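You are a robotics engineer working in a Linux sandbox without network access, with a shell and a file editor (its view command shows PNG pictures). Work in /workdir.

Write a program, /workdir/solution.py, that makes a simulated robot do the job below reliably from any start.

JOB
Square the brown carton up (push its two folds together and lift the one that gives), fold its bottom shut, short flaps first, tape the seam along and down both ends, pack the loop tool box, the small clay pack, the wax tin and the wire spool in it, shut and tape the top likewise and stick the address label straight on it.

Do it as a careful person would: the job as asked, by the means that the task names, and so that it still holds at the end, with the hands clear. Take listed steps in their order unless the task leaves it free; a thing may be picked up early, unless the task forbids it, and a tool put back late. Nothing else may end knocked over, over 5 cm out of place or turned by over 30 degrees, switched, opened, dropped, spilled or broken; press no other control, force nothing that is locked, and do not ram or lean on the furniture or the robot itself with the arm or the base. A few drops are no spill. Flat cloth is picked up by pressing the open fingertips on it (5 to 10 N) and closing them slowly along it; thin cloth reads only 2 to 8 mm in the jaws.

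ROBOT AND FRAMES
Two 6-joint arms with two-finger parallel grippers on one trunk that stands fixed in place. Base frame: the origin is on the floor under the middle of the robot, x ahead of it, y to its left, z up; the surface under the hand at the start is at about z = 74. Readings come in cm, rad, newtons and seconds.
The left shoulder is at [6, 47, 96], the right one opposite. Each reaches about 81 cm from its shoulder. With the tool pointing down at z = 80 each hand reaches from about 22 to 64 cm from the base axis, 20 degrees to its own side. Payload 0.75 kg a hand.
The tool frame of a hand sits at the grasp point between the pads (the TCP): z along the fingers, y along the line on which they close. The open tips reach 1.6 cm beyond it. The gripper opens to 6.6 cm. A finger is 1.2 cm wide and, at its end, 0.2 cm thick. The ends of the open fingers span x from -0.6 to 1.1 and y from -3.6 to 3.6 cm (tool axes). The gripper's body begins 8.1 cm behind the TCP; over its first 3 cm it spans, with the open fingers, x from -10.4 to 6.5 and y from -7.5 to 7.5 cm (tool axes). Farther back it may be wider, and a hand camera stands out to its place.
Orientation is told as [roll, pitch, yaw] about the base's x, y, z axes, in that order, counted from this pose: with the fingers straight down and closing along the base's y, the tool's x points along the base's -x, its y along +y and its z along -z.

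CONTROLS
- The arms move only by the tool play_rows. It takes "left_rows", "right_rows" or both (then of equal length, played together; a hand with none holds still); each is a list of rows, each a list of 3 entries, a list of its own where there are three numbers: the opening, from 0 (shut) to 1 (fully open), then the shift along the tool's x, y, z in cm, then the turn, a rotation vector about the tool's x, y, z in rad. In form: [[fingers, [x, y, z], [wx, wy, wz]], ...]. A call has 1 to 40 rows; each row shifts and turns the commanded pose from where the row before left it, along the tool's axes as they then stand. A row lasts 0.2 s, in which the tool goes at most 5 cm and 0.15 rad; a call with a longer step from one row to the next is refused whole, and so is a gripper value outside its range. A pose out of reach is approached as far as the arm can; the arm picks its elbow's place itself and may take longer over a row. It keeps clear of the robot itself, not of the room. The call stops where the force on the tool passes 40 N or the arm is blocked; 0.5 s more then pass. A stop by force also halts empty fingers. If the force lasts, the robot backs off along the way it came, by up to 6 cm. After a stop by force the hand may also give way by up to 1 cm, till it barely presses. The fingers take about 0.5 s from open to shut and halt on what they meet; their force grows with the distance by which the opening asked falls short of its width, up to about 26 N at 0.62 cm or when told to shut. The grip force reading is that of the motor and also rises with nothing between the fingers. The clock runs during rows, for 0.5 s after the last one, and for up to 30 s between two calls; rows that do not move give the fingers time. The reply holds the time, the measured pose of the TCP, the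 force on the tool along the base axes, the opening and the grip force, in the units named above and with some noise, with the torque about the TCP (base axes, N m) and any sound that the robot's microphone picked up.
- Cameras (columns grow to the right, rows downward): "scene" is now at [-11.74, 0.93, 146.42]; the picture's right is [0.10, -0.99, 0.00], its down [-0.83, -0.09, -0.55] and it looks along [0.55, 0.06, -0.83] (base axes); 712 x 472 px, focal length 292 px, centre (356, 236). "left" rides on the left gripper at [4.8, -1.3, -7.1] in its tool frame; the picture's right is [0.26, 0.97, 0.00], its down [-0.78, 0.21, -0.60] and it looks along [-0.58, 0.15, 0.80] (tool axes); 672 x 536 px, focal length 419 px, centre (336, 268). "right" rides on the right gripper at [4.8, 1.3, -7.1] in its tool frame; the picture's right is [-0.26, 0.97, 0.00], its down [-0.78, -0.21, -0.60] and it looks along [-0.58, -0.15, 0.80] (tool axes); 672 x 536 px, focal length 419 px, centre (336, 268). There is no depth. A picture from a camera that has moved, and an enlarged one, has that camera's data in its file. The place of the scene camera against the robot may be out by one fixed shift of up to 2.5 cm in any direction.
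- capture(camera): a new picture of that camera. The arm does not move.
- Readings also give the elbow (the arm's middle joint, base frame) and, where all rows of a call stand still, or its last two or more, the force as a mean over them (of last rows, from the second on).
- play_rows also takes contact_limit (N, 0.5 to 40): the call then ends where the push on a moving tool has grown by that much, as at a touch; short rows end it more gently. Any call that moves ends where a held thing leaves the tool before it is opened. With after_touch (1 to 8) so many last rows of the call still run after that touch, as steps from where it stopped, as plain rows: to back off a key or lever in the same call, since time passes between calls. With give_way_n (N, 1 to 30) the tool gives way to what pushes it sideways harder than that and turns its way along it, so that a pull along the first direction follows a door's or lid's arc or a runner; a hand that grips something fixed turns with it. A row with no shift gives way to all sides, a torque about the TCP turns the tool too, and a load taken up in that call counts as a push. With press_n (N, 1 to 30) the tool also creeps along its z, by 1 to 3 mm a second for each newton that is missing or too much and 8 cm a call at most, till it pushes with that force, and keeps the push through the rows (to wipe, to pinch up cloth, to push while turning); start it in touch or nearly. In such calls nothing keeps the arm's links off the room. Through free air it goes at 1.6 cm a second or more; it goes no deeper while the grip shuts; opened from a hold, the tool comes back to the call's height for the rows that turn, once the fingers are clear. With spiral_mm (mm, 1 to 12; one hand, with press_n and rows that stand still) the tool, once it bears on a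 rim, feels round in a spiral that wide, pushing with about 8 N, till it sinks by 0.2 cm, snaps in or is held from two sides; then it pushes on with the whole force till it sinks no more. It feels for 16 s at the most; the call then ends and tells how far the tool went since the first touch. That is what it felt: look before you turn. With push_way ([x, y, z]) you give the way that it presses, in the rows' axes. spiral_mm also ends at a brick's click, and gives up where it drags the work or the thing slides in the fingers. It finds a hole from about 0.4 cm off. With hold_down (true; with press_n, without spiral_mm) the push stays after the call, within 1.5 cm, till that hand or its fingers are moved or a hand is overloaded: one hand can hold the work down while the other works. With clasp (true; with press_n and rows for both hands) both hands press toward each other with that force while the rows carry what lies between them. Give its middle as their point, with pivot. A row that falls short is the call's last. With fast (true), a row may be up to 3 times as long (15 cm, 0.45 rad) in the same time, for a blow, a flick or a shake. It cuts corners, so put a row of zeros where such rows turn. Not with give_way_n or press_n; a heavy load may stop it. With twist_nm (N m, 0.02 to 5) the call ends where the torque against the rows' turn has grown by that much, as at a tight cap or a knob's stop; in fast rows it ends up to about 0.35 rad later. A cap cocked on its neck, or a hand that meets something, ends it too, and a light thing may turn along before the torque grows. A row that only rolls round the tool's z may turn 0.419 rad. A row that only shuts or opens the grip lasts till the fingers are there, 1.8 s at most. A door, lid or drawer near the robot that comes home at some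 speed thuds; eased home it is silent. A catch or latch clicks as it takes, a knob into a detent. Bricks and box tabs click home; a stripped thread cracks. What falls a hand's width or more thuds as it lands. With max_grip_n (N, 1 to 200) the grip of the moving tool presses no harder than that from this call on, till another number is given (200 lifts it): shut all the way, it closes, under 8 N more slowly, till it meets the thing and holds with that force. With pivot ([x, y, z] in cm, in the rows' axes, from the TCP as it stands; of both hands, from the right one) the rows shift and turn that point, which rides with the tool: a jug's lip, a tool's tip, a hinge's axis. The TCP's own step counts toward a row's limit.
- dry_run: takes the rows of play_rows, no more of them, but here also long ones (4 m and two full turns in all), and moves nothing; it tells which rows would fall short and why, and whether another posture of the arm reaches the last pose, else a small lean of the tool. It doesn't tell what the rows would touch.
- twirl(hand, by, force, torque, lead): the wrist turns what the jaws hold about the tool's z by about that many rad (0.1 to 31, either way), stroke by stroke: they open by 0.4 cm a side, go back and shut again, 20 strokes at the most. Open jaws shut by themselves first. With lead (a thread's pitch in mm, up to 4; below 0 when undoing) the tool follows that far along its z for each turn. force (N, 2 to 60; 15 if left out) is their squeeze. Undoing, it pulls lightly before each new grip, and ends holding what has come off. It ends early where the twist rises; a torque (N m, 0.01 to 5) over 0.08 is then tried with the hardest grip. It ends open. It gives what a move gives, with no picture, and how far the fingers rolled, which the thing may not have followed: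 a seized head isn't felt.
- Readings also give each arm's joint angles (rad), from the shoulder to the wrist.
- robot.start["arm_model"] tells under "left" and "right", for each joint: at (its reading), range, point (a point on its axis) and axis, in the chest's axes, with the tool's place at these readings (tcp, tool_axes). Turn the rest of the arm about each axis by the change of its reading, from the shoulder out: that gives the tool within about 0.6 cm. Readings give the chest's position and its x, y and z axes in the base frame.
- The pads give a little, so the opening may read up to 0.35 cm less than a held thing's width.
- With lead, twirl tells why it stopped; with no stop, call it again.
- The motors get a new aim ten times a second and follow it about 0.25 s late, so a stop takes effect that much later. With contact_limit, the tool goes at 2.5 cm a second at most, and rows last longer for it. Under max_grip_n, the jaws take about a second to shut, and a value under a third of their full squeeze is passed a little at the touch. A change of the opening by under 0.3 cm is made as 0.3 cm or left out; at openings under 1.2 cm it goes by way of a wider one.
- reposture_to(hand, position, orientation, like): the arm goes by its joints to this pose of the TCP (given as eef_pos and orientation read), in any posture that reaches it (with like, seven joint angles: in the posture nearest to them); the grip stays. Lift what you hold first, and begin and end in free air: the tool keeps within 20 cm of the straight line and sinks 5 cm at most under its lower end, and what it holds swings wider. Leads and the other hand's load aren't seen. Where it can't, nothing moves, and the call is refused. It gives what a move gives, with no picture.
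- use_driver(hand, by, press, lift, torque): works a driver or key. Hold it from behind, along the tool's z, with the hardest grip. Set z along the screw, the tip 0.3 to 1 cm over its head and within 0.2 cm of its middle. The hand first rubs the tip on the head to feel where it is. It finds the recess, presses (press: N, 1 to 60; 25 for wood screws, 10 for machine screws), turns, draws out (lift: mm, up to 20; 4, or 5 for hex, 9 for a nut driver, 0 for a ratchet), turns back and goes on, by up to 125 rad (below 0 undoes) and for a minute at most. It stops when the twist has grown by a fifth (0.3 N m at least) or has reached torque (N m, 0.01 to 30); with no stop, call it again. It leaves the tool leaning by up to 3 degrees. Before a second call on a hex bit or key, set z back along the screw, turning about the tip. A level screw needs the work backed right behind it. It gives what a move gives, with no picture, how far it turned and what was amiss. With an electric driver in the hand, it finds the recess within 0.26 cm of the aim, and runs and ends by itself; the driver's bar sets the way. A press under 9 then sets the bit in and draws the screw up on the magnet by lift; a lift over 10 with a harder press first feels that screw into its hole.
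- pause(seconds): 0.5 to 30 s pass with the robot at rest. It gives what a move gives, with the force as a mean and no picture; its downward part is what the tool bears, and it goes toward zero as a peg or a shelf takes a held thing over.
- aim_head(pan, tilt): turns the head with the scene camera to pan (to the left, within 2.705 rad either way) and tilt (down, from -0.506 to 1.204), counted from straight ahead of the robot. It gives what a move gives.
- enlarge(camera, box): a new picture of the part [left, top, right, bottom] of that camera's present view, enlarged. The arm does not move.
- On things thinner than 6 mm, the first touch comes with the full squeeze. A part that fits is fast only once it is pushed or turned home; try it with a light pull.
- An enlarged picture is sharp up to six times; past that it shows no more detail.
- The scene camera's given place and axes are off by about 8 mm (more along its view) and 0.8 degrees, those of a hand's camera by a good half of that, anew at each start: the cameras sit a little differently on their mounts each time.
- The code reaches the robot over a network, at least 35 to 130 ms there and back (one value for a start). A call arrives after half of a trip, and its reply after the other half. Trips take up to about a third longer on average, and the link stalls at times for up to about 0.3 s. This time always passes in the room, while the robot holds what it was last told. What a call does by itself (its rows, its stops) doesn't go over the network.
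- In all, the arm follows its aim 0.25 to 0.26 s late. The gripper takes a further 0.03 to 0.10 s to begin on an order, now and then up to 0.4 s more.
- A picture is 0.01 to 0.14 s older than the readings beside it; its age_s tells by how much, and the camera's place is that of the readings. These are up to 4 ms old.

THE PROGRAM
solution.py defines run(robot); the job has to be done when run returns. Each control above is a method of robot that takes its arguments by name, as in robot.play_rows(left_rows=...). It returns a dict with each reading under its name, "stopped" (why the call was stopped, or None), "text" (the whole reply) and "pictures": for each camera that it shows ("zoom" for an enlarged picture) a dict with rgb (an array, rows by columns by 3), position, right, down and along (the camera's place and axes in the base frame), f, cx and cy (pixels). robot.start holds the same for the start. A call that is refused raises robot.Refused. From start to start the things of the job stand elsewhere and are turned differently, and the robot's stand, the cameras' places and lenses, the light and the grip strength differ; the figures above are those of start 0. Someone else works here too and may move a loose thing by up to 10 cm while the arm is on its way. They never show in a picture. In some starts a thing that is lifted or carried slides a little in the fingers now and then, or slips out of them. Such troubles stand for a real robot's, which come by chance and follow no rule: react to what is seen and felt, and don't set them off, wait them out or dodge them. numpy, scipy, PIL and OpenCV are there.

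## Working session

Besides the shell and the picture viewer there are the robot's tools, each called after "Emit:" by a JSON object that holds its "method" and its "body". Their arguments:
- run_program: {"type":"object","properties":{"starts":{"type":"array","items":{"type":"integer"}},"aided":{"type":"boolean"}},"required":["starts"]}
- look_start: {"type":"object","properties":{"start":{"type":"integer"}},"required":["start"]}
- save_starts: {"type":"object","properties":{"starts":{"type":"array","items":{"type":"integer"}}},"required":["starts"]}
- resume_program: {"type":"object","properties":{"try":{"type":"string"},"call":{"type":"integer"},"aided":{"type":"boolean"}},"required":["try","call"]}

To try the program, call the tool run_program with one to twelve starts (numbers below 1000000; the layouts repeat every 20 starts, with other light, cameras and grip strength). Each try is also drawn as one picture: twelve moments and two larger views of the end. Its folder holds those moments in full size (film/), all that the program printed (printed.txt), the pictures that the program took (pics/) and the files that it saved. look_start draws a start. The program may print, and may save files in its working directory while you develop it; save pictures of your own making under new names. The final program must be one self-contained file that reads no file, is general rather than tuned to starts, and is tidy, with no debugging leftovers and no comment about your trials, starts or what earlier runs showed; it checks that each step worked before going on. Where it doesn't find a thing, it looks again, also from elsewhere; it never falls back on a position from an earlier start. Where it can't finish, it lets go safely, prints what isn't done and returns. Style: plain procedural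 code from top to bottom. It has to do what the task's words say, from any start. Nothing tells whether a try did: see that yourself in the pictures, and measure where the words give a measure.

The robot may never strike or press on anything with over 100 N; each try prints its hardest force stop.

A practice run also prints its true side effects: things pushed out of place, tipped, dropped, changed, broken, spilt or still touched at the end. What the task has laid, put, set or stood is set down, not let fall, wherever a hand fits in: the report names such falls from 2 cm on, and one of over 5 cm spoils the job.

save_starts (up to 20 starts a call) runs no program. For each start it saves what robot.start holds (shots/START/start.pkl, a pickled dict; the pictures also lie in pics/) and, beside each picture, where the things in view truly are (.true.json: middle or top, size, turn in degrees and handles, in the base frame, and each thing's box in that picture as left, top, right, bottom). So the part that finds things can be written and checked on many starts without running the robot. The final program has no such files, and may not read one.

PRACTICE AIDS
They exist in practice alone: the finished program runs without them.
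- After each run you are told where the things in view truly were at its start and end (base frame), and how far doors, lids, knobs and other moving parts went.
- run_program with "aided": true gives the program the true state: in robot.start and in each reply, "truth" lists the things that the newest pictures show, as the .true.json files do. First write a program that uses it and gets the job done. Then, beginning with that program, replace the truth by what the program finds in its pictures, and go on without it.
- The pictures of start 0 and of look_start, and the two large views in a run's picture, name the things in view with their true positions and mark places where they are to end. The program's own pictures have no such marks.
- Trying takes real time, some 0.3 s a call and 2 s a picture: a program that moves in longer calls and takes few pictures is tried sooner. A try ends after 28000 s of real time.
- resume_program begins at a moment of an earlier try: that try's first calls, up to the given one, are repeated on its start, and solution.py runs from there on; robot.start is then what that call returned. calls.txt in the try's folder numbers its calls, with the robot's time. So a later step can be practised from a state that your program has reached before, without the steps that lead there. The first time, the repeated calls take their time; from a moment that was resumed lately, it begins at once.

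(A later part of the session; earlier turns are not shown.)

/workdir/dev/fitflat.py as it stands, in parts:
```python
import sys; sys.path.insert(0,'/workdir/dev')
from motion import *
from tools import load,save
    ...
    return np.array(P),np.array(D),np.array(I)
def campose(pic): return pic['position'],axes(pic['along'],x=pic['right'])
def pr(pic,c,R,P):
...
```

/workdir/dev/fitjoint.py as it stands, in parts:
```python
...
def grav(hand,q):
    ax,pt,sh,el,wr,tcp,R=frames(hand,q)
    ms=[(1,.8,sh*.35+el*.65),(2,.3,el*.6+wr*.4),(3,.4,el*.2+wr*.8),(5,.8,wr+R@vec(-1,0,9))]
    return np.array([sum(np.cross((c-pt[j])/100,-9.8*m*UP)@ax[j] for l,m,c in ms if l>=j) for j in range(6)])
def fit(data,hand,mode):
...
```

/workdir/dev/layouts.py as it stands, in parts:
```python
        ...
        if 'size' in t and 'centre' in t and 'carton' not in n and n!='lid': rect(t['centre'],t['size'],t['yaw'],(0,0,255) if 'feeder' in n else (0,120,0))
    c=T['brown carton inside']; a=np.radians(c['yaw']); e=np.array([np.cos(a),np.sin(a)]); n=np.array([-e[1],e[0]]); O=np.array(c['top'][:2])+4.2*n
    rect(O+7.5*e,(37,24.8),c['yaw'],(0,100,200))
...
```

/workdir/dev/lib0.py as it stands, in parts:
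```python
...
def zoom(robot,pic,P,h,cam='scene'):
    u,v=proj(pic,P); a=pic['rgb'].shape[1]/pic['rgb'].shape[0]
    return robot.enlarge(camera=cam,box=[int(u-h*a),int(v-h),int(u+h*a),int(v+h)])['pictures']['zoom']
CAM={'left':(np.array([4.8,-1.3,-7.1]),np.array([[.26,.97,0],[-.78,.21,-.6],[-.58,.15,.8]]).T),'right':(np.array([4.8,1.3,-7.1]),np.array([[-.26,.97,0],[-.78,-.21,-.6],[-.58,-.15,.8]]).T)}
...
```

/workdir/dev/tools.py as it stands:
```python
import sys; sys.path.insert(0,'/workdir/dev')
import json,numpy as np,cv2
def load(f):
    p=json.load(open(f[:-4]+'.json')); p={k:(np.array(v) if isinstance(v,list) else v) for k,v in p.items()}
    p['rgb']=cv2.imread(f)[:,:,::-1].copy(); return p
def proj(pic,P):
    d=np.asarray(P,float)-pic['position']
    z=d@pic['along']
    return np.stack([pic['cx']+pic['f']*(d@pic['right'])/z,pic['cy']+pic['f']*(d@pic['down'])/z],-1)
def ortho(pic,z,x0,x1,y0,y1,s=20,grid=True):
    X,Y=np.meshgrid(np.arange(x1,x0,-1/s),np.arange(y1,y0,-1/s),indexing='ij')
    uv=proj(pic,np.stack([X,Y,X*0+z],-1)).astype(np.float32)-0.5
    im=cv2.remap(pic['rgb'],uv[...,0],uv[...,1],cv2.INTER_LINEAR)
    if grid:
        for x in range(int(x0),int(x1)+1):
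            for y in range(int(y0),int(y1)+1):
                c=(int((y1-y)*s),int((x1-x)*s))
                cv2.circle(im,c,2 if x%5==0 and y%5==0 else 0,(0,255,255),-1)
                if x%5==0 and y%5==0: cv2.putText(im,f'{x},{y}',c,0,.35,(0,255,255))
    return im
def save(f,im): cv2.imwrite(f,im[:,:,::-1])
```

```bash
cd /workdir && cp dev/motion.py dev/motion_old.py && sed -i 's/from motion import/from motion_old import/' dev/fitflat.py dev/fitjoint.py && cat > dev/motion.py <<'EOF'
import re

import cv2
import numpy as np
from scipy.ndimage import map_coordinates
from scipy.optimize import least_squares
from scipy.spatial.transform import Rotation as Rot

HANDS = ('left', 'right')
TABLE = 74.0
UP = np.array([0.0, 0.0, 1.0])
DOWN = np.diag([-1.0, 1.0, -1.0])
SHOULDER = {'left': np.array([6.0, 47.0, 96.0]), 'right': np.array([6.0, -47.0, 96.0])}
SIGN = {'left': -1, 'right': 1}
Q_LOW = np.array([-3.054, -1.815, 0.035, -3.054, -1.8326, -3.054])
Q_HIGH = np.array([3.054, 1.2217, 3.1067, 3.054, 2.199, 3.054])
HAND_LENGTH = 19.97
TIP = np.array([0.25, 0.0, 1.56])
STIFFNESS = np.array([43.0, 265.0, 227.0, 10.4, 37.1, 10.4])
SAG = np.radians([0.0, 0.19, 0.075, 0.55, 0.25, 0.0])
FRICTION = np.radians([0.17, 0.85, 0.45, 0.28, 0.22, 0.17])
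S = {}


class Failure(Exception):
    pass


# ---------------------------------------------------------------- geometry

def vec(*v):
    return np.array(v, float)


def unit(v):
    return np.asarray(v, float) / np.linalg.norm(v)


def turn(v):
    return Rot.from_rotvec(np.asarray(v, float)).as_matrix()


def rotvec(R):
    return Rot.from_matrix(R).as_rotvec()


def cos_sin(degrees):
    return np.cos(np.radians(degrees)), np.sin(np.radians(degrees))


def rx(degrees):
    c, s = cos_sin(degrees)
    return np.array([[1, 0, 0], [0, c, -s], [0, s, c]])


def ry(degrees):
    c, s = cos_sin(degrees)
    return np.array([[c, 0, s], [0, 1, 0], [-s, 0, c]])


def rz(degrees):
    c, s = cos_sin(degrees)
    return np.array([[c, -s, 0], [s, c, 0], [0, 0, 1]])


def axes(z, x=None, y=None):
    """The rotation with the given z axis whose x (or y) axis is nearest to the given one."""
    z = unit(z)
    if x is None:
        x = np.cross(y, z)
    x = unit(np.asarray(x, float) - z * np.dot(x, z))
    return np.stack([x, np.cross(z, x), z], 1)


# ---------------------------------------------------------------- the arms

def links(hand, q):
    """Joint axes, elbow, wrist and the tool's axes."""
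    s, d = SIGN[hand], np.degrees(q)
    upper = rz(s * d[0]) @ ry(d[1])
    fore = upper @ ry(d[2])
    rolled = fore @ rz(s * d[3])
    R = rolled @ ry(d[4]) @ rz(s * d[5])
    elbow = SHOULDER[hand] + upper @ vec(6, 0, 30)
    hinges = np.array([s * UP, upper[:, 1], upper[:, 1], s * fore[:, 2], rolled[:, 1], s * R[:, 2]])
    return hinges, elbow, elbow + 30 * fore[:, 2], R


def fk(hand, q):
    _, _, wrist, R = links(hand, q)
    return wrist + HAND_LENGTH * R[:, 2], R


def ik(hand, p, R, flip=1):
    """Joint angles for a pose, with the wrist bent to the side given by flip."""
    s = SIGN[hand]
    w = np.asarray(p) - HAND_LENGTH * R[:, 2] - SHOULDER[hand]
    upper, kink = np.hypot(6, 30), np.arctan2(6, 30)
    c = np.clip((w @ w - upper ** 2 - 900) / (60 * upper), -1, 1)
    bend = np.arccos(c)
    q0 = np.arctan2(w[1], w[0])
    q1 = np.arctan2(np.hypot(w[0], w[1]), w[2]) - np.arctan2(30 * np.sin(bend), upper + 30 * c) - kink
    M = (rz(np.degrees(q0)) @ ry(np.degrees(q1 + bend + kink))).T @ R
    return vec(s * q0, q1, bend + kink, s * np.arctan2(flip * M[1, 2], flip * M[0, 2]),
               flip * np.arccos(np.clip(M[2, 2], -1, 1)), s * np.arctan2(flip * M[2, 1], -flip * M[2, 0]))


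def slack(q):
    """How far a posture is from the joints' ends, the stretched arm and the straight wrist."""
    return min((q - Q_LOW).min(), (Q_HIGH - q).min(), q[2] - 0.45, abs(q[4]) - 0.15, 2.0 - q[4])


def leverage(hand, q, point):
    """Rows: the torque in N m at each joint for 1 N at the point."""
    hinges, elbow, wrist, _ = links(hand, q)
    roots = np.array([SHOULDER[hand], SHOULDER[hand], elbow, elbow, wrist, wrist])
    return np.cross(hinges, point - roots) / 100


def weight(hand, q):
    """The torque of the arm's own weight at each joint."""
    _, elbow, wrist, R = links(hand, q)
    parts = ((2, 7.8, 0.35 * SHOULDER[hand] + 0.65 * elbow), (3, 2.9, 0.6 * elbow + 0.4 * wrist),
             (4, 3.9, 0.2 * elbow + 0.8 * wrist), (6, 7.8, wrist + R @ vec(-1, 0, 9)))
    return -sum(load * leverage(hand, q, centre)[:, 2] * (np.arange(6) < last) for last, load, centre in parts)


def note(reply):
    S['read'].update({key: value for key, value in reply.items() if key != 'pictures'})
    return reply


def read_pose(hand):
    r = S['read']
    return np.array(r[hand + '_eef_pos']), Rot.from_euler('xyz', r[hand + '_orientation']).as_matrix() @ DOWN


def read_joints(hand):
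    return np.delete(S['read'][hand + '_joint angles'], 2)


def joints(hand):
    return read_joints(hand) + S[hand]['offset']


def pose(hand):
    return fk(hand, joints(hand))


def tip(hand):
    p, R = pose(hand)
    return p + R @ TIP


def width(hand):
    return S['read'][hand + '_width']


def force(hand):
    return np.array(S['read'][hand + '_contact_force'])


def begin(robot):
    S.clear()
    S['read'] = {}
    note(robot.start)
    for hand in HANDS:
        S[hand] = dict(offset=np.zeros(6), mount=np.zeros(6), grip=1.0, load=None, sent=read_pose(hand))
        rest(hand)


def rest(hand):
    """Takes the place where the arm stands for its aim."""
    S[hand].update(aim=pose(hand), q=joints(hand), way=np.zeros(6), trim=np.zeros(6))


def command(hand, q):
    """The pose to ask for so that the soft, rubbing joints come to rest at q."""
    arm = S[hand]
    arm['way'] = np.clip(arm['way'] + (q - arm['q']) / 0.004, -1, 1)
    arm['q'] = q
    lead = arm['way'] * FRICTION - SAG * weight(hand, q) + arm['trim']
    if arm['load'] is not None:
        p, R = fk(hand, q)
        lead = lead + arm['load'][0] * leverage(hand, q, p + R @ arm['load'][1])[:, 2] / STIFFNESS
    return fk(hand, q - arm['offset'] + lead)


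def swing(robot, hand, p, R, flip=1):
    """Goes to a pose by the joints, through free air."""
    arm, q = S[hand], ik(hand, p, R, flip)
    arm['trim'] = np.zeros(6)
    sent = command(hand, q)
    reply = note(robot.reposture_to(hand=hand, position=sent[0].tolist(), like=np.insert(q, 2, 0).tolist(),
                                    orientation=Rot.from_matrix(sent[1] @ DOWN).as_euler('xyz').tolist()))
    arm.update(aim=(np.array(p, float), R), sent=sent)
    if reply['stopped']:
        arm['sent'] = read_pose(hand)
        rest(hand)
    return reply


def line(a, b, step=2.0, angle=0.1, count=None):
    w = rotvec(a[1].T @ b[1])
    if count is None:
        count = int(max(1, np.ceil(np.linalg.norm(b[0] - a[0]) / step), np.ceil(np.linalg.norm(w) / angle)))
    return [(a[0] + (b[0] - a[0]) * t, a[1] @ turn(w * t)) for t in np.arange(1, count + 1) / count]


def play(robot, paths, **options):
    """Leads the hands along lists of poses, in step with each other."""
    count = max(len(path) for path in paths.values())
    trail = {hand: [S[hand]['sent']] for hand in paths}
    for k in range(count):
        goal = {}
        for hand, path in paths.items():
            arm = S[hand]
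            arm['aim'] = path[min(k, len(path) - 1)]
            goal[hand] = command(hand, ik(hand, *arm['aim'], np.sign(arm['q'][4])))
        pieces = max(len(line(trail[hand][-1], goal[hand], 4.8, 0.145)) for hand in paths)
        for hand in paths:
            trail[hand] += line(trail[hand][-1], goal[hand], count=pieces)
    for first in range(0, len(trail[hand]) - 1, 40):
        part = {hand: trail[hand][first:first + 41] for hand in paths}
        rows = {hand + '_rows': [[float(S[hand]['grip']), (a[1].T @ (b[0] - a[0])).tolist(), rotvec(a[1].T @ b[1]).tolist()]
                                 for a, b in zip(poses, poses[1:])] for hand, poses in part.items()}
        reply = note(robot.play_rows(**rows, **options))
        for hand in paths:
            S[hand]['sent'] = part[hand][-1]
            if reply['stopped']:
                S[hand]['sent'] = sent_after_stop(hand, part[hand], reply['stopped'])
                rest(hand)
        if reply['stopped']:
            break
    return reply


def sent_after_stop(hand, poses, why):
    row = re.search(r'row (\d+)', why)
    if not row or "row's line" not in why:
        return read_pose(hand)
    a, b = poses[int(row[1]) - 1:int(row[1]) + 1]
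    d = b[0] - a[0]
    t = (read_pose(hand)[0] - a[0]) @ d / max(d @ d, 1e-9)
    return a[0] + t * d, a[1] @ turn(rotvec(a[1].T @ b[1]) * np.clip(t, 0, 1))


def move(robot, hand, p=None, R=None, step=2.0, angle=0.1, **options):
    a = S[hand]['aim']
    b = (a[0] if p is None else np.array(p, float), a[1] if R is None else R)
    return play(robot, {hand: line(a, b, step, angle)}, **options)


def shift(robot, hand, d, **options):
    return move(robot, hand, S[hand]['aim'][0] + np.asarray(d, float), **options)


def grip(robot, hand, opening, rows=2, **options):
    S[hand]['grip'] = opening
    return play(robot, {hand: [S[hand]['aim']] * rows}, **options)


def settle(robot, *hands, within=0.15, times=3):
    """Trims the commands till the hands stand at their aims."""
    for _ in range(times):
        off = [h for h in hands if np.linalg.norm(pose(h)[0] - S[h]['aim'][0]) > within]
        if not off:
            break
        for hand in off:
            arm = S[hand]
            error = arm['q'] - joints(hand)
            worth = np.abs(error) > 0.0015
            arm['way'] = np.where(worth, np.sign(error), arm['way'])
            arm['trim'] = arm['trim'] + error * worth
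        play(robot, {hand: [S[hand]['aim']] * 2 for hand in off})
EOF
cat > dev/vision.py <<'EOF'
from motion import *

LENGTH, WIDTH, WALL, SHORT_WALL, FLAP, BOARD = 22.0, 15.0, 9.6, 8.8, 7.62, 0.35
PARK = {'left': vec(25, 55, 110), 'right': vec(25, -55, 110)}


# ---------------------------------------------------------------- pictures

def camera_pose(camera, shot, offset=None, mount=None):
    """Where a camera truly was for a picture, given the errors of the joints and of its mount."""
    place, R = shot['position'], axes(shot['along'], x=shot['right'])
    if camera == 'scene':
        mount = S['scene'] if mount is None else mount
        return place + mount[:3], turn(mount[3:]) @ R
    offset = S[camera]['offset'] if offset is None else offset
    mount = S[camera]['mount'] if mount is None else mount
    (p0, R0), (p1, R1) = shot['tool'], fk(camera, shot['joints'] + offset)
    return p1 + R1 @ (R0.T @ (place - p0) + mount[:3]), R1 @ turn(mount[3:]) @ R0.T @ R


def take(robot, camera, box=None):
    if box is None:
        shot = dict(note(robot.capture(camera=camera))['pictures'][camera])
    else:
        shot = dict(note(robot.enlarge(camera=camera, box=box))['pictures']['zoom'])
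    if camera in HANDS:
        shot.update(tool=read_pose(camera), joints=read_joints(camera))
    shot['pose'] = camera_pose(camera, shot)
    return shot


def project(shot, points, at=None):
    place, R = shot['pose'] if at is None else at
    d = (np.asarray(points, float) - place) @ R
    return shot['f'] * d[..., :2] / d[..., 2:] + vec(shot['cx'], shot['cy'])


def close_up(robot, centre, radius):
    """An enlarged picture of the scene camera round a point."""
    whole = S['overview']
    u, v = project(whole, centre)
    r = radius * whole['f'] / ((centre - whole['pose'][0]) @ whole['pose'][1][:, 2])
    rows, columns = whole['rgb'].shape[:2]
    box = np.clip([u - 1.5 * r, v - r, u + 1.5 * r, v + r], 0, [columns, rows, columns, rows])
    return take(robot, 'scene', [int(b) for b in box])


def plan_view(shot, z, centre, radius, scale):
    """The picture as if all lay at height z and was seen from above; rows run along x, columns along y."""
    steps = np.arange(-radius, radius, 1 / scale)
    x, y = np.meshgrid(centre[0] + steps, centre[1] + steps, indexing='ij')
    uv = project(shot, np.stack([x, y, np.full_like(x, z)], -1)).astype(np.float32) - 0.5
    return cv2.remap(shot['rgb'], uv[..., 0], uv[..., 1], cv2.INTER_LINEAR).astype(np.float32), x, y


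def brownness(rgb):
    """High on card, near zero on the grey table and the black robot."""
    return (rgb[..., 0] - rgb[..., 2]) / (rgb.sum(-1) + 40)


def find_edges(shot, channel, points, along, inward, reach, at=None, least=0.06):
    """Seeks the step in a channel across each point of a model's edges: image points, normals, found."""
    uv = project(shot, points, at)
    tangent = project(shot, points + 0.1 * along, at) - uv
    normal = tangent[:, ::-1] * vec(-1, 1) / np.linalg.norm(tangent, axis=1, keepdims=True)
    normal *= -np.sign(((project(shot, points + 0.1 * inward, at) - uv) * normal).sum(1, keepdims=True))
    steps = np.arange(-reach - 2, reach + 2.01, 0.25)
    probes = uv[:, None] + steps[None, :, None] * normal[:, None] - 0.5
    values = map_coordinates(channel, [probes[..., 1], probes[..., 0]], order=1, cval=np.nan)
    steps = steps[4:-4]
    fall = np.nan_to_num(values[:, :-8] - values[:, 8:]) * (1 - 0.3 * np.abs(steps) / reach)
    peak = fall.max(1, keepdims=True)
    near = np.clip(fall.argmax(1)[:, None] + np.arange(-4, 5), 0, len(steps) - 1)
    share = np.maximum(np.take_along_axis(fall, near, 1) - 0.5 * peak, 0) + 1e-9
    return uv + normal * ((steps[near] * share).sum(1) / share.sum(1))[:, None], normal, peak[:, 0] > least


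def edge_points(edges, spacing=1.2):
    """Points, directions and inward directions along edges given as (from, to, inward)."""
    rows = []
    for a, b, inward in np.array(edges, float):
        count = max(2, int(np.linalg.norm(b - a) / spacing))
        rows += [(a + (b - a) * t, unit(b - a), inward) for t in np.arange(1, count + 1) / (count + 1)]
    return np.array(rows).transpose(1, 0, 2)


# ---------------------------------------------------------------- the flat carton and the calibration

def flat_model(place):
    """The edges of the flaps that lie on top of the flat carton at (x, y, yaw) of its middle."""
    edges, half, slot = [], (LENGTH + WIDTH) / 2, 0.27
    for s in (1, -1):
        for a, b, root, za, zb in ((WIDTH - half + slot, half - slot, WALL / 2, 1.22, 1.22),
                                   (slot - half, WIDTH - half - slot, SHORT_WALL / 2, 0.71, 1.21)):
            near, far = s * root, s * (root + FLAP)
            edges += [((a, near, za), (a, far, za), (1, 0, 0)), ((b, near, zb), (b, far, zb), (-1, 0, 0)),
                      ((a, far, za), (b, far, zb), (0, -s, 0))]
    points, along, inward = edge_points(edges) @ rz(place[2]).T
    return points + vec(place[0], place[1], TABLE), along, inward


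def spot_flat(shot, guess=(42, -15), radius=45):
    """The rough (x, y, yaw) of the flat carton in a picture, or None."""
    view, x, y = plan_view(shot, TABLE + 1, guess, radius, 2)
    seen = view.sum(-1) > 0
    brown = cv2.GaussianBlur(brownness(view), (0, 0), 1)
    grey = np.percentile(brown[seen & (view.sum(-1) > 90)], 20)
    score = np.where(seen, np.clip((brown - grey - 0.07) / 0.03, -1, 1), 0).astype(np.float32)
    u, v = np.meshgrid(*[np.arange(-26, 26.1, 0.5)] * 2, indexing='ij')
    best = (0, None)
    for yaw in range(-180, 0, 2):
        c, s = cos_sin(yaw)
        out = np.maximum(np.abs(c * u + s * v) - (LENGTH + WIDTH) / 2, np.abs(c * v - s * u) - WALL / 2 - FLAP)
        match = cv2.filter2D(score, -1, ((out < 0) * 1.0 - (out >= 0) * (out < 3)).astype(np.float32), borderType=cv2.BORDER_CONSTANT)
        k = np.unravel_index(match.argmax(), match.shape)
        if match[k] > best[0]:
            best = (match[k], vec(x[k], y[k], yaw))
    return best[1] if best[0] > 2000 else None


def flat_sighting(shot):
    """Matches the flat carton's edges in a picture: the indices, image points and normals of those found."""
    rough = spot_flat(shot)
    if rough is None:
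        return None
    model, channel = flat_model(rough), (shot['rgb'][..., 0].astype(np.float32) - shot['rgb'][..., 2]) / 300
    (place, R), x = shot['pose'], np.zeros(6)
    for reach in (16, 10, 6, 4, 3, 3):
        uv, normal, found = find_edges(shot, channel, *model, reach, (place + x[:3], turn(x[3:] / 30) @ R))

        def misfit(x):
            return ((project(shot, model[0], (place + x[:3], turn(x[3:] / 30) @ R)) - uv) * normal).sum(1)
        x = least_squares(lambda x: np.r_[misfit(x)[found], x * (1 if reach > 8 else 0.1)], x, loss='cauchy', f_scale=max(0.3, reach / 8)).x
    good = np.flatnonzero(found & (np.abs(misfit(x)) < 1))
    return (rough, good, uv[good], normal[good]) if len(good) > 45 else None


def viewpoints(hand, centre, count):
    """Reachable poses from which a hand's camera sees a point, with the wrist in many postures."""
    shot = S['first'][hand]
    lens, facing = shot['tool'][1].T @ (shot['position'] - shot['tool'][0]), shot['tool'][1].T @ axes(shot['along'], x=shot['right'])
    dice, pool = np.random.default_rng(0), []
    for _ in range(1500):
        sight = unit([dice.uniform(-0.6, 0.8), dice.uniform(-0.3, 1.2) * SIGN[hand], -1])
        R = axes(sight, x=[0.3, 1, 0.1]) @ rz(dice.uniform(0, 360)) @ rx(-9) @ facing.T
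        p = centre - sight * dice.uniform(32, 42) - R @ lens
        q = ik(hand, p, R)
        if p[2] > TABLE + 20 and 22 < p[0] < 52 and slack(q) > 0.15 and q[4] < 1.7 and abs(q[3]) < 1.6 and abs(q[5]) < 2.5:
            pool.append((q, p, R))
    chosen = pool[:1]
    while len(chosen) < count:
        chosen.append(max(pool, key=lambda a: min(np.linalg.norm((a[0] - b[0]) * vec(2, 2, 1, 1, 2, 1)) for b in chosen)))
    return [(p, R) for _, p, R in sorted(chosen, key=lambda a: a[0][5])]


def calibrate(robot, rough):
    """Finds the errors of both arms' joints and of all three cameras from views of the flat carton."""
    centre, views = vec(rough[0], rough[1], TABLE + 1), []
    shot = close_up(robot, centre, 21)
    views.append(('scene', shot, flat_sighting(shot)))
    for hand in HANDS:
        for p, R in viewpoints(hand, centre, 8):
            try:
                swing(robot, hand, p, R)
            except robot.Refused:
                continue
            S.setdefault('friction', []).append((hand, S[hand]['q'], joints(hand), S[hand]['way']))
            note(robot.pause(seconds=0.5))
            shot = take(robot, hand)
            views.append((hand, shot, flat_sighting(shot)))
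        swing(robot, hand, PARK[hand], DOWN)
    return views


def fit_errors(views, rough):
    views = [v for v in views if v[2] is not None]
    arm = np.r_[np.radians([0.4, 0.4, 0.4, 3, 3, 3]), [0.35] * 3, np.radians([0.4] * 3)]
    spread = np.r_[arm, arm, [1.5] * 3, np.radians([0.7] * 3), 3, 3, 5]

    def misfit(y):
        x = y * spread
        points, out = flat_model(rough + x[30:])[0], [y]
        for camera, shot, (_, good, uv, normal) in views:
            k = 12 * (*HANDS, 'scene').index(camera)
            at = camera_pose(camera, shot, mount=x[24:30]) if camera == 'scene' else camera_pose(camera, shot, x[k:k + 6], x[k + 6:k + 12])
            out.append(((project(shot, points[good], at) - uv) * normal).sum(1) / 4)
        return np.concatenate(out)
    y = least_squares(misfit, np.zeros(33)).x
    x = least_squares(misfit, y, loss='soft_l1', f_scale=1.0).x
    return x * spread, np.median(np.abs(misfit(x)[33:])) * 4
EOF
cat > dev/dbg.py <<'EOF'
import pickle,json,os,sys,traceback
import numpy as np
from vision import *
np.set_printoptions(precision=2,suppress=True,linewidth=200)
class Counter:
    def __init__(s,robot,n=0): s._r=robot; s.n=n; s.start=robot.start; s.Refused=robot.Refused
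    def __getattr__(s,name):
        f=getattr(s._r,name)
        def g(**k):
            s.n+=1
            r=f(**k)
            if 'truth' in r: T.clear(); T.update({t['name']:t for t in r['truth']}); TT.update(T)
            if r.get('stopped'): log(f'  [{s.n}] STOP',r['stopped'][:150])
            extra=[l for l in r['text'].split('\n') if l and not l.startswith(('left_','right_','time_s','chest','head pan','right joints','left joints','stopped','stops so','taken')) and 'times; it has' not in l and 'the force is the mean' not in l]
            if extra and name!='dry_run': log(f'  [{s.n}] TEXT',extra)
            return r
        return g
T={}; TT={}
_log=[None]
def log(*a):
    if _log[0] is None: _log[0]=open('log.txt','w')
    print(*a,file=_log[0],flush=True)
def st(tag,*hands):
    for h in hands or HANDS:
        p,R=pose(h); a=S[h]['aim']
        log(tag,h[0],'tip',tip(h).round(1),'e',(p-a[0]).round(1),'er',np.degrees(rotvec(R@a[1].T)).round(0),'F',force(h).round(0),'w',width(h),'q',joints(h).round(1))
def snap(robot,tag,P=None,h=25,cam='scene'):
    p=close_up(robot,np.array(P,float),h) if cam=='scene' and P is not None else take(robot,cam)
    keep(p,f'{robot.n:04d}_{tag}')
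    return p
def keep(p,name):
    os.makedirs('s',exist_ok=True)
    cv2.imwrite(f's/{name}.png',p['rgb'][:,:,::-1]); pickle.dump(({k:v for k,v in p.items() if k!='rgb'},dict(T)),open(f's/{name}.pkl','wb'))
def fetch(f):
    p,t=pickle.load(open(f[:-4]+'.pkl','rb')); p['rgb']=cv2.imread(f)[:,:,::-1].copy(); p['T']=t; return p
def angles(tag):
    d={''.join(w[0] for w in n[13:].replace(' flap','').split()):t['now'] for n,t in T.items() if 'now' in t and 'carton' in n}
    c=T.get('brown carton inside')
    log(tag,' '.join(f'{k}={d[k]:.0f}' for k in sorted(d,key=lambda k:k[::-1])), (c['top'],c['yaw']) if c else '')
def drive(robot,stages):
    resumed=robot.start.get('time_s',1)!=0
    if resumed:
        src,name=open('/workdir/resume.txt').read().split()[:2]
        n,state,t,tt=pickle.load(open(f'/workdir/runs/{src}/ck_{name}.pkl','rb'))
        robot=Counter(robot,n); S.clear(); S.update(state); T.update(t); TT.update(tt)
        names=[s.__name__ for s in stages]
        stages=stages[names.index(name)+1:]
    else:
        robot=Counter(robot); begin(robot); T.update({t['name']:t for t in robot.start.get('truth',[])}); TT.update(T)
    try:
        for s in stages:
            s(robot)
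            pickle.dump((robot.n,S,T,TT),open(f'ck_{s.__name__}.pkl','wb'))
            log('== done',s.__name__,'call',robot.n,'t',S['read']['time_s'])
    except Exception:
        log(traceback.format_exc()); print('EXC',traceback.format_exc()[-300:])
EOF
cat > solution.py <<'EOF'
import sys; sys.path.insert(0,'/workdir/dev')
from dbg import *
def calib(robot):
    S['scene']=np.zeros(6)
    S['first']={h:dict(robot.start['pictures'][h],tool=read_pose(h)) for h in HANDS}
    for h in HANDS: swing(robot,h,PARK[h],DOWN)
    note(robot.aim_head(pan=-0.05,tilt=0.85))
    S['overview']=take(robot,'scene'); keep(S['overview'],'over')
    rough=spot_flat(S['overview']); T0=dict(T)
    views=calibrate(robot,rough)
    pickle.dump((views,rough,S['friction'],T0,dict(T)),open('views.pkl','wb'))
    log([None if v[2] is None else len(v[2][1]) for v in views])
    x,res=fit_errors(views,rough)
    c=T0['brown carton inside']; a=np.radians(c['yaw']); e=vec(np.cos(a),np.sin(a),0); n=np.cross(UP,e); C=np.array(c['top'])+4.2*n+7.5*e
    log('rough',rough,'fit',rough+x[30:],'true',C[:2],c['yaw'],'res',res)
    for k in (0,12): log(np.degrees(x[k:k+6]),x[k+6:k+9],np.degrees(x[k+9:k+12]))
    log(x[24:27],np.degrees(x[27:30]))
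def run(robot): drive(robot,[calib])
EOF
```

```text
(no output)
```

Emit:
{"method": "run_program", "body": {"starts": [6,0,16], "aided": true}}

```text
start 6: the program ran to its end; ended at 74 s after 55 calls; force stops 0; side effects: none; picture: runs/015_start6/film.png
truly, at the start (base frame, cm): brown carton middle [43.0, -10.7, 74.2], turned -80.0 degrees; loop tool box middle [42.2, 18.3, 75.2], turned 100.0 degrees; brown carton inside top [38.9, -11.4, 81.8], turned -80.0 degrees; small clay pack middle [31.9, 14.1, 75.6], turned -54.0 degrees; wax tin middle [39.5, 36.2, 75.3], turned -137.0 degrees; wire spool middle [30.4, 30.6, 75.7], turned 36.0 degrees; address label middle [55.0, 20.1, 81.5], turned -83.0 degrees; brown carton left bottom flap middle [34.3, -8.7, 74.8], turned to 0.0 degrees (shut 90.0, open 0.0); lid middle [41.0, 47.5, 84.6], turned -90.0 degrees; brown carton front bottom flap middle [34.5, -12.2, 74.2], turned to 0.0 degrees (shut 90.0, open 0.0); brown carton left wall middle [42.4, -7.2, 74.8], turned to 2.0 degrees (shut 90.0, open 0.0); brown carton left top flap middle [50.5, -5.8, 74.8], turned to 0.0 degrees (shut 90.0, open 0.0); brown carton front top flap middle [51.5, -9.2, 74.2], turned to 0.0 degrees (shut 90.0, open 0.0); shellac tub middle [41.0, 47.5, 79.4], turned -90.0 degrees; brown carton back bottom flap middle [37.1, -27.0, 75.1], turned to 0.0 degrees (shut 90.0, open 0.0); brown carton back wall middle [45.6, -25.5, 75.1], turned to 178.0 degrees (shut 90.0, open 0.0)
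truly, at the end (base frame, cm): brown carton middle [43.0, -10.7, 74.2], turned -80.0 degrees; loop tool box middle [42.2, 18.3, 75.2], turned 100.0 degrees; brown carton inside top [38.9, -11.4, 81.8], turned -80.0 degrees; small clay pack middle [31.9, 14.1, 75.6], turned -54.0 degrees; wax tin middle [39.5, 36.2, 75.3], turned -137.0 degrees; wire spool middle [30.4, 30.6, 75.7], turned 36.0 degrees; address label middle [55.0, 20.1, 81.5], turned -83.0 degrees; lid middle [41.0, 47.5, 84.6], turned -90.0 degrees; lid middle [41.0, -67.0, 84.6], turned -90.0 degrees; shellac tub middle [41.0, 47.5, 79.4], turned -90.0 degrees; clay slip tub middle [41.0, -67.0, 79.4], turned -90.0 degrees; red tape gun middle [43.4, -43.3, 76.9], turned 5.0 degrees
truly, parts that move: brown carton left bottom flap turns from 90 (shut) to 0 (open) degrees: 0 at the start, 0 to 0 on the way, 0 at the end; brown carton front bottom flap turns from 90 (shut) to 0 (open) degrees: 0 at the start, 0 to 0 on the way, 0 at the end; brown carton left wall turns from 90 (shut) to 0 (open) degrees: 2 at the start, 2 to 2 on the way, 2 at the end; brown carton left top flap turns from 90 (shut) to 0 (open) degrees: 0 at the start, 0 to 0 on the way, 0 at the end; brown carton front top flap turns from 90 (shut) to 0 (open) degrees: 0 at the start, 0 to 0 on the way, 0 at the end; brown carton back bottom flap turns from 90 (shut) to 0 (open) degrees: 0 at the start, 0 to 0 on the way, 0 at the end; brown carton back wall turns from 90 (shut) to 0 (open) degrees: 178 at the start, 178 to 178 on the way, 178 at the end; brown carton back top flap turns from 90 (shut) to 0 (open) degrees: 0 at the start, 0 to 0 on the way, 0 at the end

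start 0: the program ran to its end; ended at 72 s after 55 calls; force stops 0; side effects: none; picture: runs/015_start0/film.png
truly, at the start (base frame, cm): loop tool box middle [46.4, 32.8, 75.2], turned 85.0 degrees; brown carton inside top [46.0, -1.6, 81.8], turned -110.0 degrees; small clay pack middle [29.3, 13.8, 75.6], turned 82.0 degrees; wax tin middle [46.7, 15.9, 75.3], turned -165.0 degrees; wire spool middle [64.1, 35.3, 75.7], turned 173.0 degrees; address label middle [60.9, 23.7, 81.5], turned -104.0 degrees; lid middle [46.0, 52.5, 84.6], turned -90.0 degrees; shellac tub middle [46.0, 52.5, 79.4], turned -90.0 degrees; brown carton back bottom flap middle [36.8, -14.3, 75.1], turned to 0.0 degrees (shut 90.0, open 0.0); label feeder middle [63.5, 23.1, 77.7], turned -104.0 degrees; brown carton front bottom flap middle [41.8, -0.2, 74.2], turned to 0.0 degrees (shut 90.0, open 0.0); brown carton back wall middle [45.0, -17.2, 75.1], turned to 178.0 degrees (shut 90.0, open 0.0); brown carton left bottom flap middle [43.4, 3.0, 74.8], turned to 0.0 degrees (shut 90.0, open 0.0); brown carton left wall middle [51.1, 0.3, 74.8], turned to 2.0 degrees (shut 90.0, open 0.0); brown carton back top flap middle [53.1, -20.1, 75.1], turned to 0.0 degrees (shut 90.0, open 0.0); brown carton front top flap middle [58.1, -5.9, 74.2], turned to 0.0 degrees (shut 90.0, open 0.0)
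truly, at the end (base frame, cm): brown carton middle [50.0, -3.0, 74.2], turned -110.0 degrees; loop tool box middle [46.4, 32.8, 75.2], turned 85.0 degrees; brown carton inside top [46.0, -1.6, 81.8], turned -110.0 degrees; small clay pack middle [29.3, 13.8, 75.6], turned 82.0 degrees; wax tin middle [46.7, 15.9, 75.3], turned -165.0 degrees; wire spool middle [64.1, 35.3, 75.7], turned 173.0 degrees; address label middle [60.9, 23.7, 81.5], turned -104.0 degrees; lid middle [46.0, -62.0, 84.6], turned -90.0 degrees; lid middle [46.0, 52.5, 84.6], turned -90.0 degrees; clay slip tub middle [46.0, -62.0, 79.4], turned -90.0 degrees; shellac tub middle [46.0, 52.5, 79.4], turned -90.0 degrees
truly, parts that move: brown carton back bottom flap turns from 90 (shut) to 0 (open) degrees: 0 at the start, 0 to 0 on the way, 0 at the end; brown carton front bottom flap turns from 90 (shut) to 0 (open) degrees: 0 at the start, 0 to 0 on the way, 0 at the end; brown carton back wall turns from 90 (shut) to 0 (open) degrees: 178 at the start, 178 to 178 on the way, 178 at the end; brown carton left bottom flap turns from 90 (shut) to 0 (open) degrees: 0 at the start, 0 to 0 on the way, 0 at the end; brown carton left wall turns from 90 (shut) to 0 (open) degrees: 2 at the start, 2 to 2 on the way, 2 at the end; brown carton back top flap turns from 90 (shut) to 0 (open) degrees: 0 at the start, 0 to 0 on the way, 0 at the end; brown carton front top flap turns from 90 (shut) to 0 (open) degrees: 0 at the start, 0 to 0 on the way, 0 at the end; brown carton left top flap turns from 90 (shut) to 0 (open) degrees: 0 at the start, 0 to 0 on the way, 0 at the end

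start 16: the program ran to its end; ended at 71 s after 55 calls; force stops 0; side effects: none; picture: runs/015_start16/film.png
truly, at the start (base frame, cm): loop tool box middle [35.3, 19.6, 75.2], turned -62.0 degrees; brown carton inside top [52.4, -10.9, 81.8], turned -141.0 degrees; small clay pack middle [34.8, 6.3, 75.6], turned -125.0 degrees; wax tin middle [56.8, 24.6, 75.3], turned -112.0 degrees; wire spool middle [32.6, 32.6, 75.7], turned 42.0 degrees; address label middle [47.0, 12.8, 81.5], turned -105.0 degrees; lid middle [46.0, 42.5, 84.6], turned -90.0 degrees; label feeder middle [49.5, 12.1, 77.7], turned -105.0 degrees; brown carton back bottom flap middle [37.9, -16.8, 75.1], turned to 0.0 degrees (shut 90.0, open 0.0); shellac tub middle [46.0, 42.5, 79.4], turned -90.0 degrees; brown carton back wall middle [43.3, -23.6, 75.1], turned to 178.0 degrees (shut 90.0, open 0.0); brown carton front bottom flap middle [49.6, -7.5, 74.2], turned to 0.0 degrees (shut 90.0, open 0.0); brown carton left bottom flap middle [52.6, -5.6, 74.8], turned to 0.0 degrees (shut 90.0, open 0.0); brown carton left wall middle [57.7, -12.0, 74.8], turned to 2.0 degrees (shut 90.0, open 0.0); brown carton back top flap middle [48.7, -30.3, 75.1], turned to 0.0 degrees (shut 90.0, open 0.0)
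truly, at the end (base frame, cm): loop tool box middle [35.3, 19.6, 75.2], turned -62.0 degrees; brown carton inside top [52.4, -10.9, 81.8], turned -141.0 degrees; small clay pack middle [34.8, 6.3, 75.6], turned -125.0 degrees; wax tin middle [56.8, 24.6, 75.3], turned -112.0 degrees; wire spool middle [32.6, 32.6, 75.7], turned 42.0 degrees; address label middle [47.0, 12.8, 81.5], turned -105.0 degrees; lid middle [46.0, 42.5, 84.6], turned -90.0 degrees; lid middle [46.0, -72.0, 84.6], turned -90.0 degrees; shellac tub middle [46.0, 42.5, 79.4], turned -90.0 degrees; clay slip tub middle [46.0, -72.0, 79.4], turned -90.0 degrees; red tape gun middle [48.4, -48.3, 76.9], turned 5.0 degrees
truly, parts that move: brown carton back bottom flap turns from 90 (shut) to 0 (open) degrees: 0 at the start, 0 to 0 on the way, 0 at the end; brown carton back wall turns from 90 (shut) to 0 (open) degrees: 178 at the start, 178 to 178 on the way, 178 at the end; brown carton front bottom flap turns from 90 (shut) to 0 (open) degrees: 0 at the start, 0 to 0 on the way, 0 at the end; brown carton left bottom flap turns from 90 (shut) to 0 (open) degrees: 0 at the start, 0 to 0 on the way, 0 at the end; brown carton left wall turns from 90 (shut) to 0 (open) degrees: 2 at the start, 2 to 2 on the way, 2 at the end; brown carton back top flap turns from 90 (shut) to 0 (open) degrees: 0 at the start, 0 to 0 on the way, 0 at the end; brown carton right bottom flap turns from 90 (shut) to 0 (open) degrees: -0 at the start, -0 to -0 on the way, -0 at the end; brown carton right wall turns from 90 (shut) to 0 (open) degrees: 2 at the start, 2 to 2 on the way, 2 at the end
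```

```bash
cd /workdir && for d in runs/015_*; do echo $d; cat $d/log.txt | cut -c1-250| sort -u | head -20; done; python3 - <<'EOF'
import sys; sys.path.insert(0,'/workdir/dev')
from dbg import *
import glob
for d in sorted(glob.glob('runs/015_*')):
    fr=pickle.load(open(d+'/views.pkl','rb'))[2]
    for h in HANDS:
        E=np.degrees([b-a for hh,a,b,w in fr if hh==h]); W=np.array([w for hh,a,b,w in fr if hh==h])
        print(d,h,'mean',E.mean(0),'dir',(E*W).mean(0),'sd',E.std(0))
EOF
```

```text
runs/015_start0
== done calib call 55 t 71.9
[ 0.8   0.64 -0.82 -2.91  2.13 -0.5 ] [-0.5   0.12  0.55] [ 0.09 -0.06  0.01]
[-0.13  0.05 -0.03  1.53  0.7   5.92] [ 0.81 -0.03 -0.48] [ 0.24 -0.21  0.06]
[-0.72  0.04 -0.6 ] [-0.35  0.1  -0.08]
[106, 70, 99, 48, 94, 88, 101, 69, 76, 88, 73, 88, 90, 83, 75, 83, 90]
rough [  48.5   -9.5 -108. ] fit [  47.17   -9.8  -109.04] true [ 47.38 -10.08] -110.0 res 0.44733501583664464
runs/015_start16
== done calib call 55 t 71.3
[ 0.35  0.38 -0.19 -2.81  1.06  2.66] [-0.38  0.15  0.79] [ 0.32 -0.08  0.01]
[ 0.44 -1.68 -0.22] [-0.24 -0.02 -0.5 ]
[-0.08 -0.03  0.04  1.28 -1.11  1.12] [0.68 0.45 0.01] [-0.28  0.15 -0.05]
[106, 97, 96, 96, 95, 90, 98, 79, 76, 99, 87, None, 91, 87, 68, 79, 78]
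rough [  49.  -17. -140.] fit [  49.19  -19.32 -141.62] true [ 49.21 -18.88] -141.0 res 0.5310011174226471
runs/015_start6
== done calib call 55 t 74.3
[ 1.45  0.22 -0.54 -3.36 -3.3   1.62] [-0.62  0.19  0.57] [ 0.24 -0.1  -0.01]
[ 2.55 -0.29 -0.6 ] [0.37 0.01 1.13]
[-1.8  -0.08 -0.18  1.61  0.74 -0.14] [ 0.84  0.09 -0.77] [ 0.05  0.34 -0.02]
[106, 94, 88, 88, 83, 90, 104, 81, 100, 70, 89, 62, 46, 75, 63, 98, None]
rough [ 43.  -18.5 -80. ] fit [ 45.66 -17.46 -78.89] true [ 44.34 -18.06] -80.0 res 0.5338273225186434
runs/015_start0 left mean [ 0.05  0.02  0.02  0.01 -0.03  0.14] dir [-0.04 -0.26 -0.12 -0.14 -0.01 -0.11] sd [0.06 0.28 0.16 0.28 0.09 0.42]
runs/015_start0 right mean [ 0.01 -0.04  0.14 -0.06 -0.11 -0.05] dir [-0.03 -0.24 -0.15  0.05 -0.01 -0.08] sd [0.07 0.27 0.2  0.2  0.12 0.23]
runs/015_start16 left mean [-0.01  0.19 -0.02 -0.06  0.02 -0.02] dir [ 0.01 -0.51 -0.03 -0.03 -0.06  0.04] sd [0.05 0.48 0.1  0.28 0.1  0.32]
runs/015_start16 right mean [-0.    0.07 -0.07 -0.07  0.07 -0.01] dir [-0.02 -0.06 -0.14 -0.02 -0.11 -0.22] sd [0.07 0.16 0.15 0.35 0.15 0.37]
runs/015_start6 left mean [ 0.01  0.17 -0.18  0.09  0.19 -0.01] dir [ 0.05 -0.31  0.12  0.06  0.05 -0.17] sd [0.08 0.31 0.21 0.24 0.12 0.3 ]
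runs/015_start6 right mean [-0.03  0.   -0.04 -0.02  0.19 -0.02] dir [ 0.03 -0.04 -0.05  0.12 -0.15 -0.  ] sd [0.22 0.2  0.1  0.37 0.27 0.46]
```

```bash
cd /workdir && cat > /tmp/a.py <<'EOF'
import sys; sys.path.insert(0,'/workdir/dev')
from dbg import *
import fitjoint,glob
for d in sorted(glob.glob('runs/015_*')):
    views,rough,fr,T0,T1=pickle.load(open(d+'/views.pkl','rb'))
    c=T0['brown carton inside']; a=np.radians(c['yaw']); e=vec(np.cos(a),np.sin(a),0); n=np.cross(UP,e); C=np.array(c['top'])+4.2*n+7.5*e
    pts=flat_model([C[0],C[1],c['yaw']])[0]; data=[]
    for cam,shot,sg in views:
        if sg is None or cam=='scene': continue
        _,good,uv,nn=sg; pl,R=shot['pose']
        s=least_squares(lambda x:((project(shot,pts[good],(pl+x[:3],turn(x[3:]/30)@R))-uv)*nn).sum(1),np.zeros(6)); x=s.x
        sd=np.sqrt(np.diag(np.linalg.inv(s.jac.T@s.jac)))*.3
        data.append((cam,shot['joints'],shot['tool'],None,(shot['position'],axes(shot['along'],x=shot['right'])),(pl+x[:3],turn(x[3:]/30)@R),99))
    print(d)
    for h in HANDS:
        r,D=fitjoint.fit(data,h,'')
        if '6' in d[-2:]:
            for a,dd in zip(r,D): print('     ',a[:3],a[3:]/.3,dd[1],fitjoint.grav(h,dd[1])[3:])
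EOF
python3 /tmp/a.py
```

```text
runs/015_start0
left  8 rms pos [0.22 0.5  0.15] rot [0.52 0.46 0.51]
   off [ 0.93  0.95 -1.21 -2.94  2.21 -0.26] cam [-0.44  0.16  0.5   0.29 -0.09 -0.  ] w [-0.07  0.07  1.15]
right  8 rms pos [0.03 0.04 0.03] rot [0.07 0.16 0.05]
   off [-0.52 -0.15  0.13  1.54  0.67  6.18] cam [ 0.72 -0.02 -0.45  0.07 -0.04  0.21] w [0.01 0.   0.09]
runs/015_start16
left  8 rms pos [0.18 0.12 0.28] rot [0.72 0.77 0.17]
   off [-0.28  0.21 -0.09  1.31 -1.04  1.01] cam [ 0.9   0.43 -0.29 -0.25  0.02 -0.14] w [ 0.01 -0.   -0.36]
      [-0.01 -0.08  0.07] [-0.03  0.29  0.03] [ 1.32  0.7   1.2  -1.15  0.69 -2.46] [0.41 0.04 0.05]
      [ 0.14  0.01 -0.03] [-0.12  0.23 -0.23] [ 0.65  0.53  1.35  0.42  0.67 -2.35] [-0.24  0.31 -0.05]
      [0.09 0.01 0.01] [-0.15  0.23 -0.15] [ 1.1   0.28  1.78 -1.32  0.42 -1.16] [ 0.21  0.02 -0.03]
      [ 0.03 -0.01  0.04] [-0.21  0.2  -0.2 ] [ 1.31  0.79  0.85 -0.81  1.31 -0.95] [ 0.44  0.1  -0.04]
      [ 0.01 -0.05  0.  ] [-0.02  0.    0.03] [ 0.78  0.32  1.89  1.51  0.59 -0.1 ] [-0.26 -0.16  0.06]
      [ 0.08 -0.05  0.07] [ 0.06 -0.02 -0.06] [0.49 0.89 0.76 1.07 1.47 0.57] [-0.59  0.01  0.06]
      [-0.03 -0.04  0.02] [ 0.02  0.03 -0.01] [1.13 0.67 0.93 0.02 1.05 1.27] [0.06 0.36 0.04]
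      [-0.46  0.3  -0.83] [-2.23 -2.17  0.34] [0.81 0.41 1.43 0.59 0.43 2.44] [-0.15  0.4  -0.  ]
right  7 rms pos [0.06 0.07 0.1 ] rot [0.53 0.28 0.2 ]
   off [ 0.71  0.19 -0.22 -2.8   1.08  2.57] cam [-0.37  0.19  0.97  0.47 -0.11  0.04] w [-0.12 -0.06 -0.18]
      [-0.07  0.1  -0.  ] [-0.22 -0.09  0.05] [ 0.96 -0.3   2.29 -0.98  0.5  -2.38] [0.27 0.14 0.03]
      [-0.11 -0.09 -0.21] [-0.05 -0.68 -0.01] [ 0.85  0.55  0.8  -0.51  1.67 -2.23] [0.28 0.06 0.01]
      [-0.04  0.03 -0.03] [-0.13 -0.47  0.29] [ 1.35  0.04  2.1  -1.07  1.31 -0.69] [ 0.47 -0.27 -0.02]
      [-0.06 -0.02  0.11] [ 0.02  0.1  -0.32] [-0.33 -0.01  2.65  1.55  1.27 -0.16] [-0.31 -0.57  0.05]
      [-0.07 -0.12  0.02] [ 1.3  -0.46  0.18] [0.47 0.34 1.44 0.38 1.35 0.63] [-0.2   0.06  0.02]
      [ 0.01 -0.06  0.09] [ 0.57  0.1  -0.1 ] [-0.16 -0.09  2.25  1.19  0.77  2.28] [-0.39 -0.15 -0.05]
      [0.1  0.03 0.07] [-0.32 -0.23 -0.23] [ 0.82 -0.27  2.3  -0.23  0.31  2.41] [0.1  0.45 0.05]
runs/015_start6
left  8 rms pos [0.09 0.04 0.1 ] rot [0.19 0.17 0.16]
   off [-0.71 -0.02 -0.21  1.63  0.74  0.14] cam [ 0.84  0.08 -0.84  0.14  0.4  -0.05] w [ 0.02 -0.07  0.36]
      [ 0.   -0.06 -0.  ] [ 0.13  0.01 -0.02] [ 0.84  0.38  1.52  0.2   0.49 -2.35] [-0.12  0.43 -0.05]
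      [ 0.04 -0.04  0.04] [0.14 0.07 0.04] [ 0.69  0.81  0.71  0.34  1.41 -1.42] [-0.31  0.15 -0.01]
      [-0.07 -0.    0.03] [ 0.37 -0.34  0.28] [ 1.17  0.44  1.7  -1.57  0.34 -1.22] [ 0.18 -0.11 -0.01]
      [ 0.04 -0.05 -0.1 ] [-0.15 -0.26 -0.03] [ 1.42  0.8   0.84 -0.82  1.4  -0.88] [ 0.46  0.07 -0.04]
      [-0.18  0.07  0.23] [ 0.48 -0.04  0.28] [ 0.68  0.35  1.78  1.21  0.9  -0.19] [-0.4  -0.12  0.06]
      [ 0.07 -0.05  0.03] [ 0.2   0.15 -0.18] [0.44 1.04 0.67 1.28 1.59 0.74] [-0.65 -0.09  0.05]
      [ 0.15  0.01 -0.14] [ 0.04 -0.18 -0.07] [ 1.33  0.79  0.79 -0.28  1.02  2.02] [0.24 0.32 0.04]
      [-0.01 -0.02 -0.  ] [-0.01  0.11 -0.09] [0.62 0.46 1.66 1.47 0.55 2.09] [-0.33 -0.16 -0.05]
right  7 rms pos [12.63  2.69  3.98] rot [ 1.21  2.35 30.38]
   off [ 1.72  1.22 -0.82 -2.84 -2.76  0.72] cam [-0.22  0.23 -0.2   0.54 -0.24 -0.01] w [0.34 0.26 2.08]
      [0.36 0.28 0.31] [1.29 0.32 0.15] [ 0.25  0.45  1.25  0.2   1.44 -2.36] [-0.19 -0.06 -0.01]
      [0.13 0.04 0.01] [-1.35 -0.18 -0.69] [ 0.78 -0.78  2.69 -0.84  0.32 -2.2 ] [0.14 0.33 0.  ]
      [ 0.44 -1.02 -3.16] [ 0.43 -5.31  0.73] [ 1.62  0.07  2.11 -1.18  1.36 -1.56] [ 0.5  -0.35  0.04]
      [-35.92   7.47 -10.89] [  1.63   3.18 -86.74] [-0.54 -0.14  2.81  1.38  1.38 -0.22] [-0.3  -0.59  0.05]
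      [0.19 0.44 0.12] [-0.19  0.37  0.12] [0.5  0.15 1.72 0.39 1.26 0.62] [-0.2   0.06  0.02]
      [-0.16 -0.44  1.53] [-0.9  -0.02  0.8 ] [-0.14 -0.82  2.91  1.47  0.59  1.94] [-0.36 -0.16 -0.04]
      [0.07 0.1  0.2 ] [-1.8   0.58 -0.68] [ 1.11 -0.21  2.17 -0.43  0.68  2.4 ] [0.23 0.24 0.04]
```

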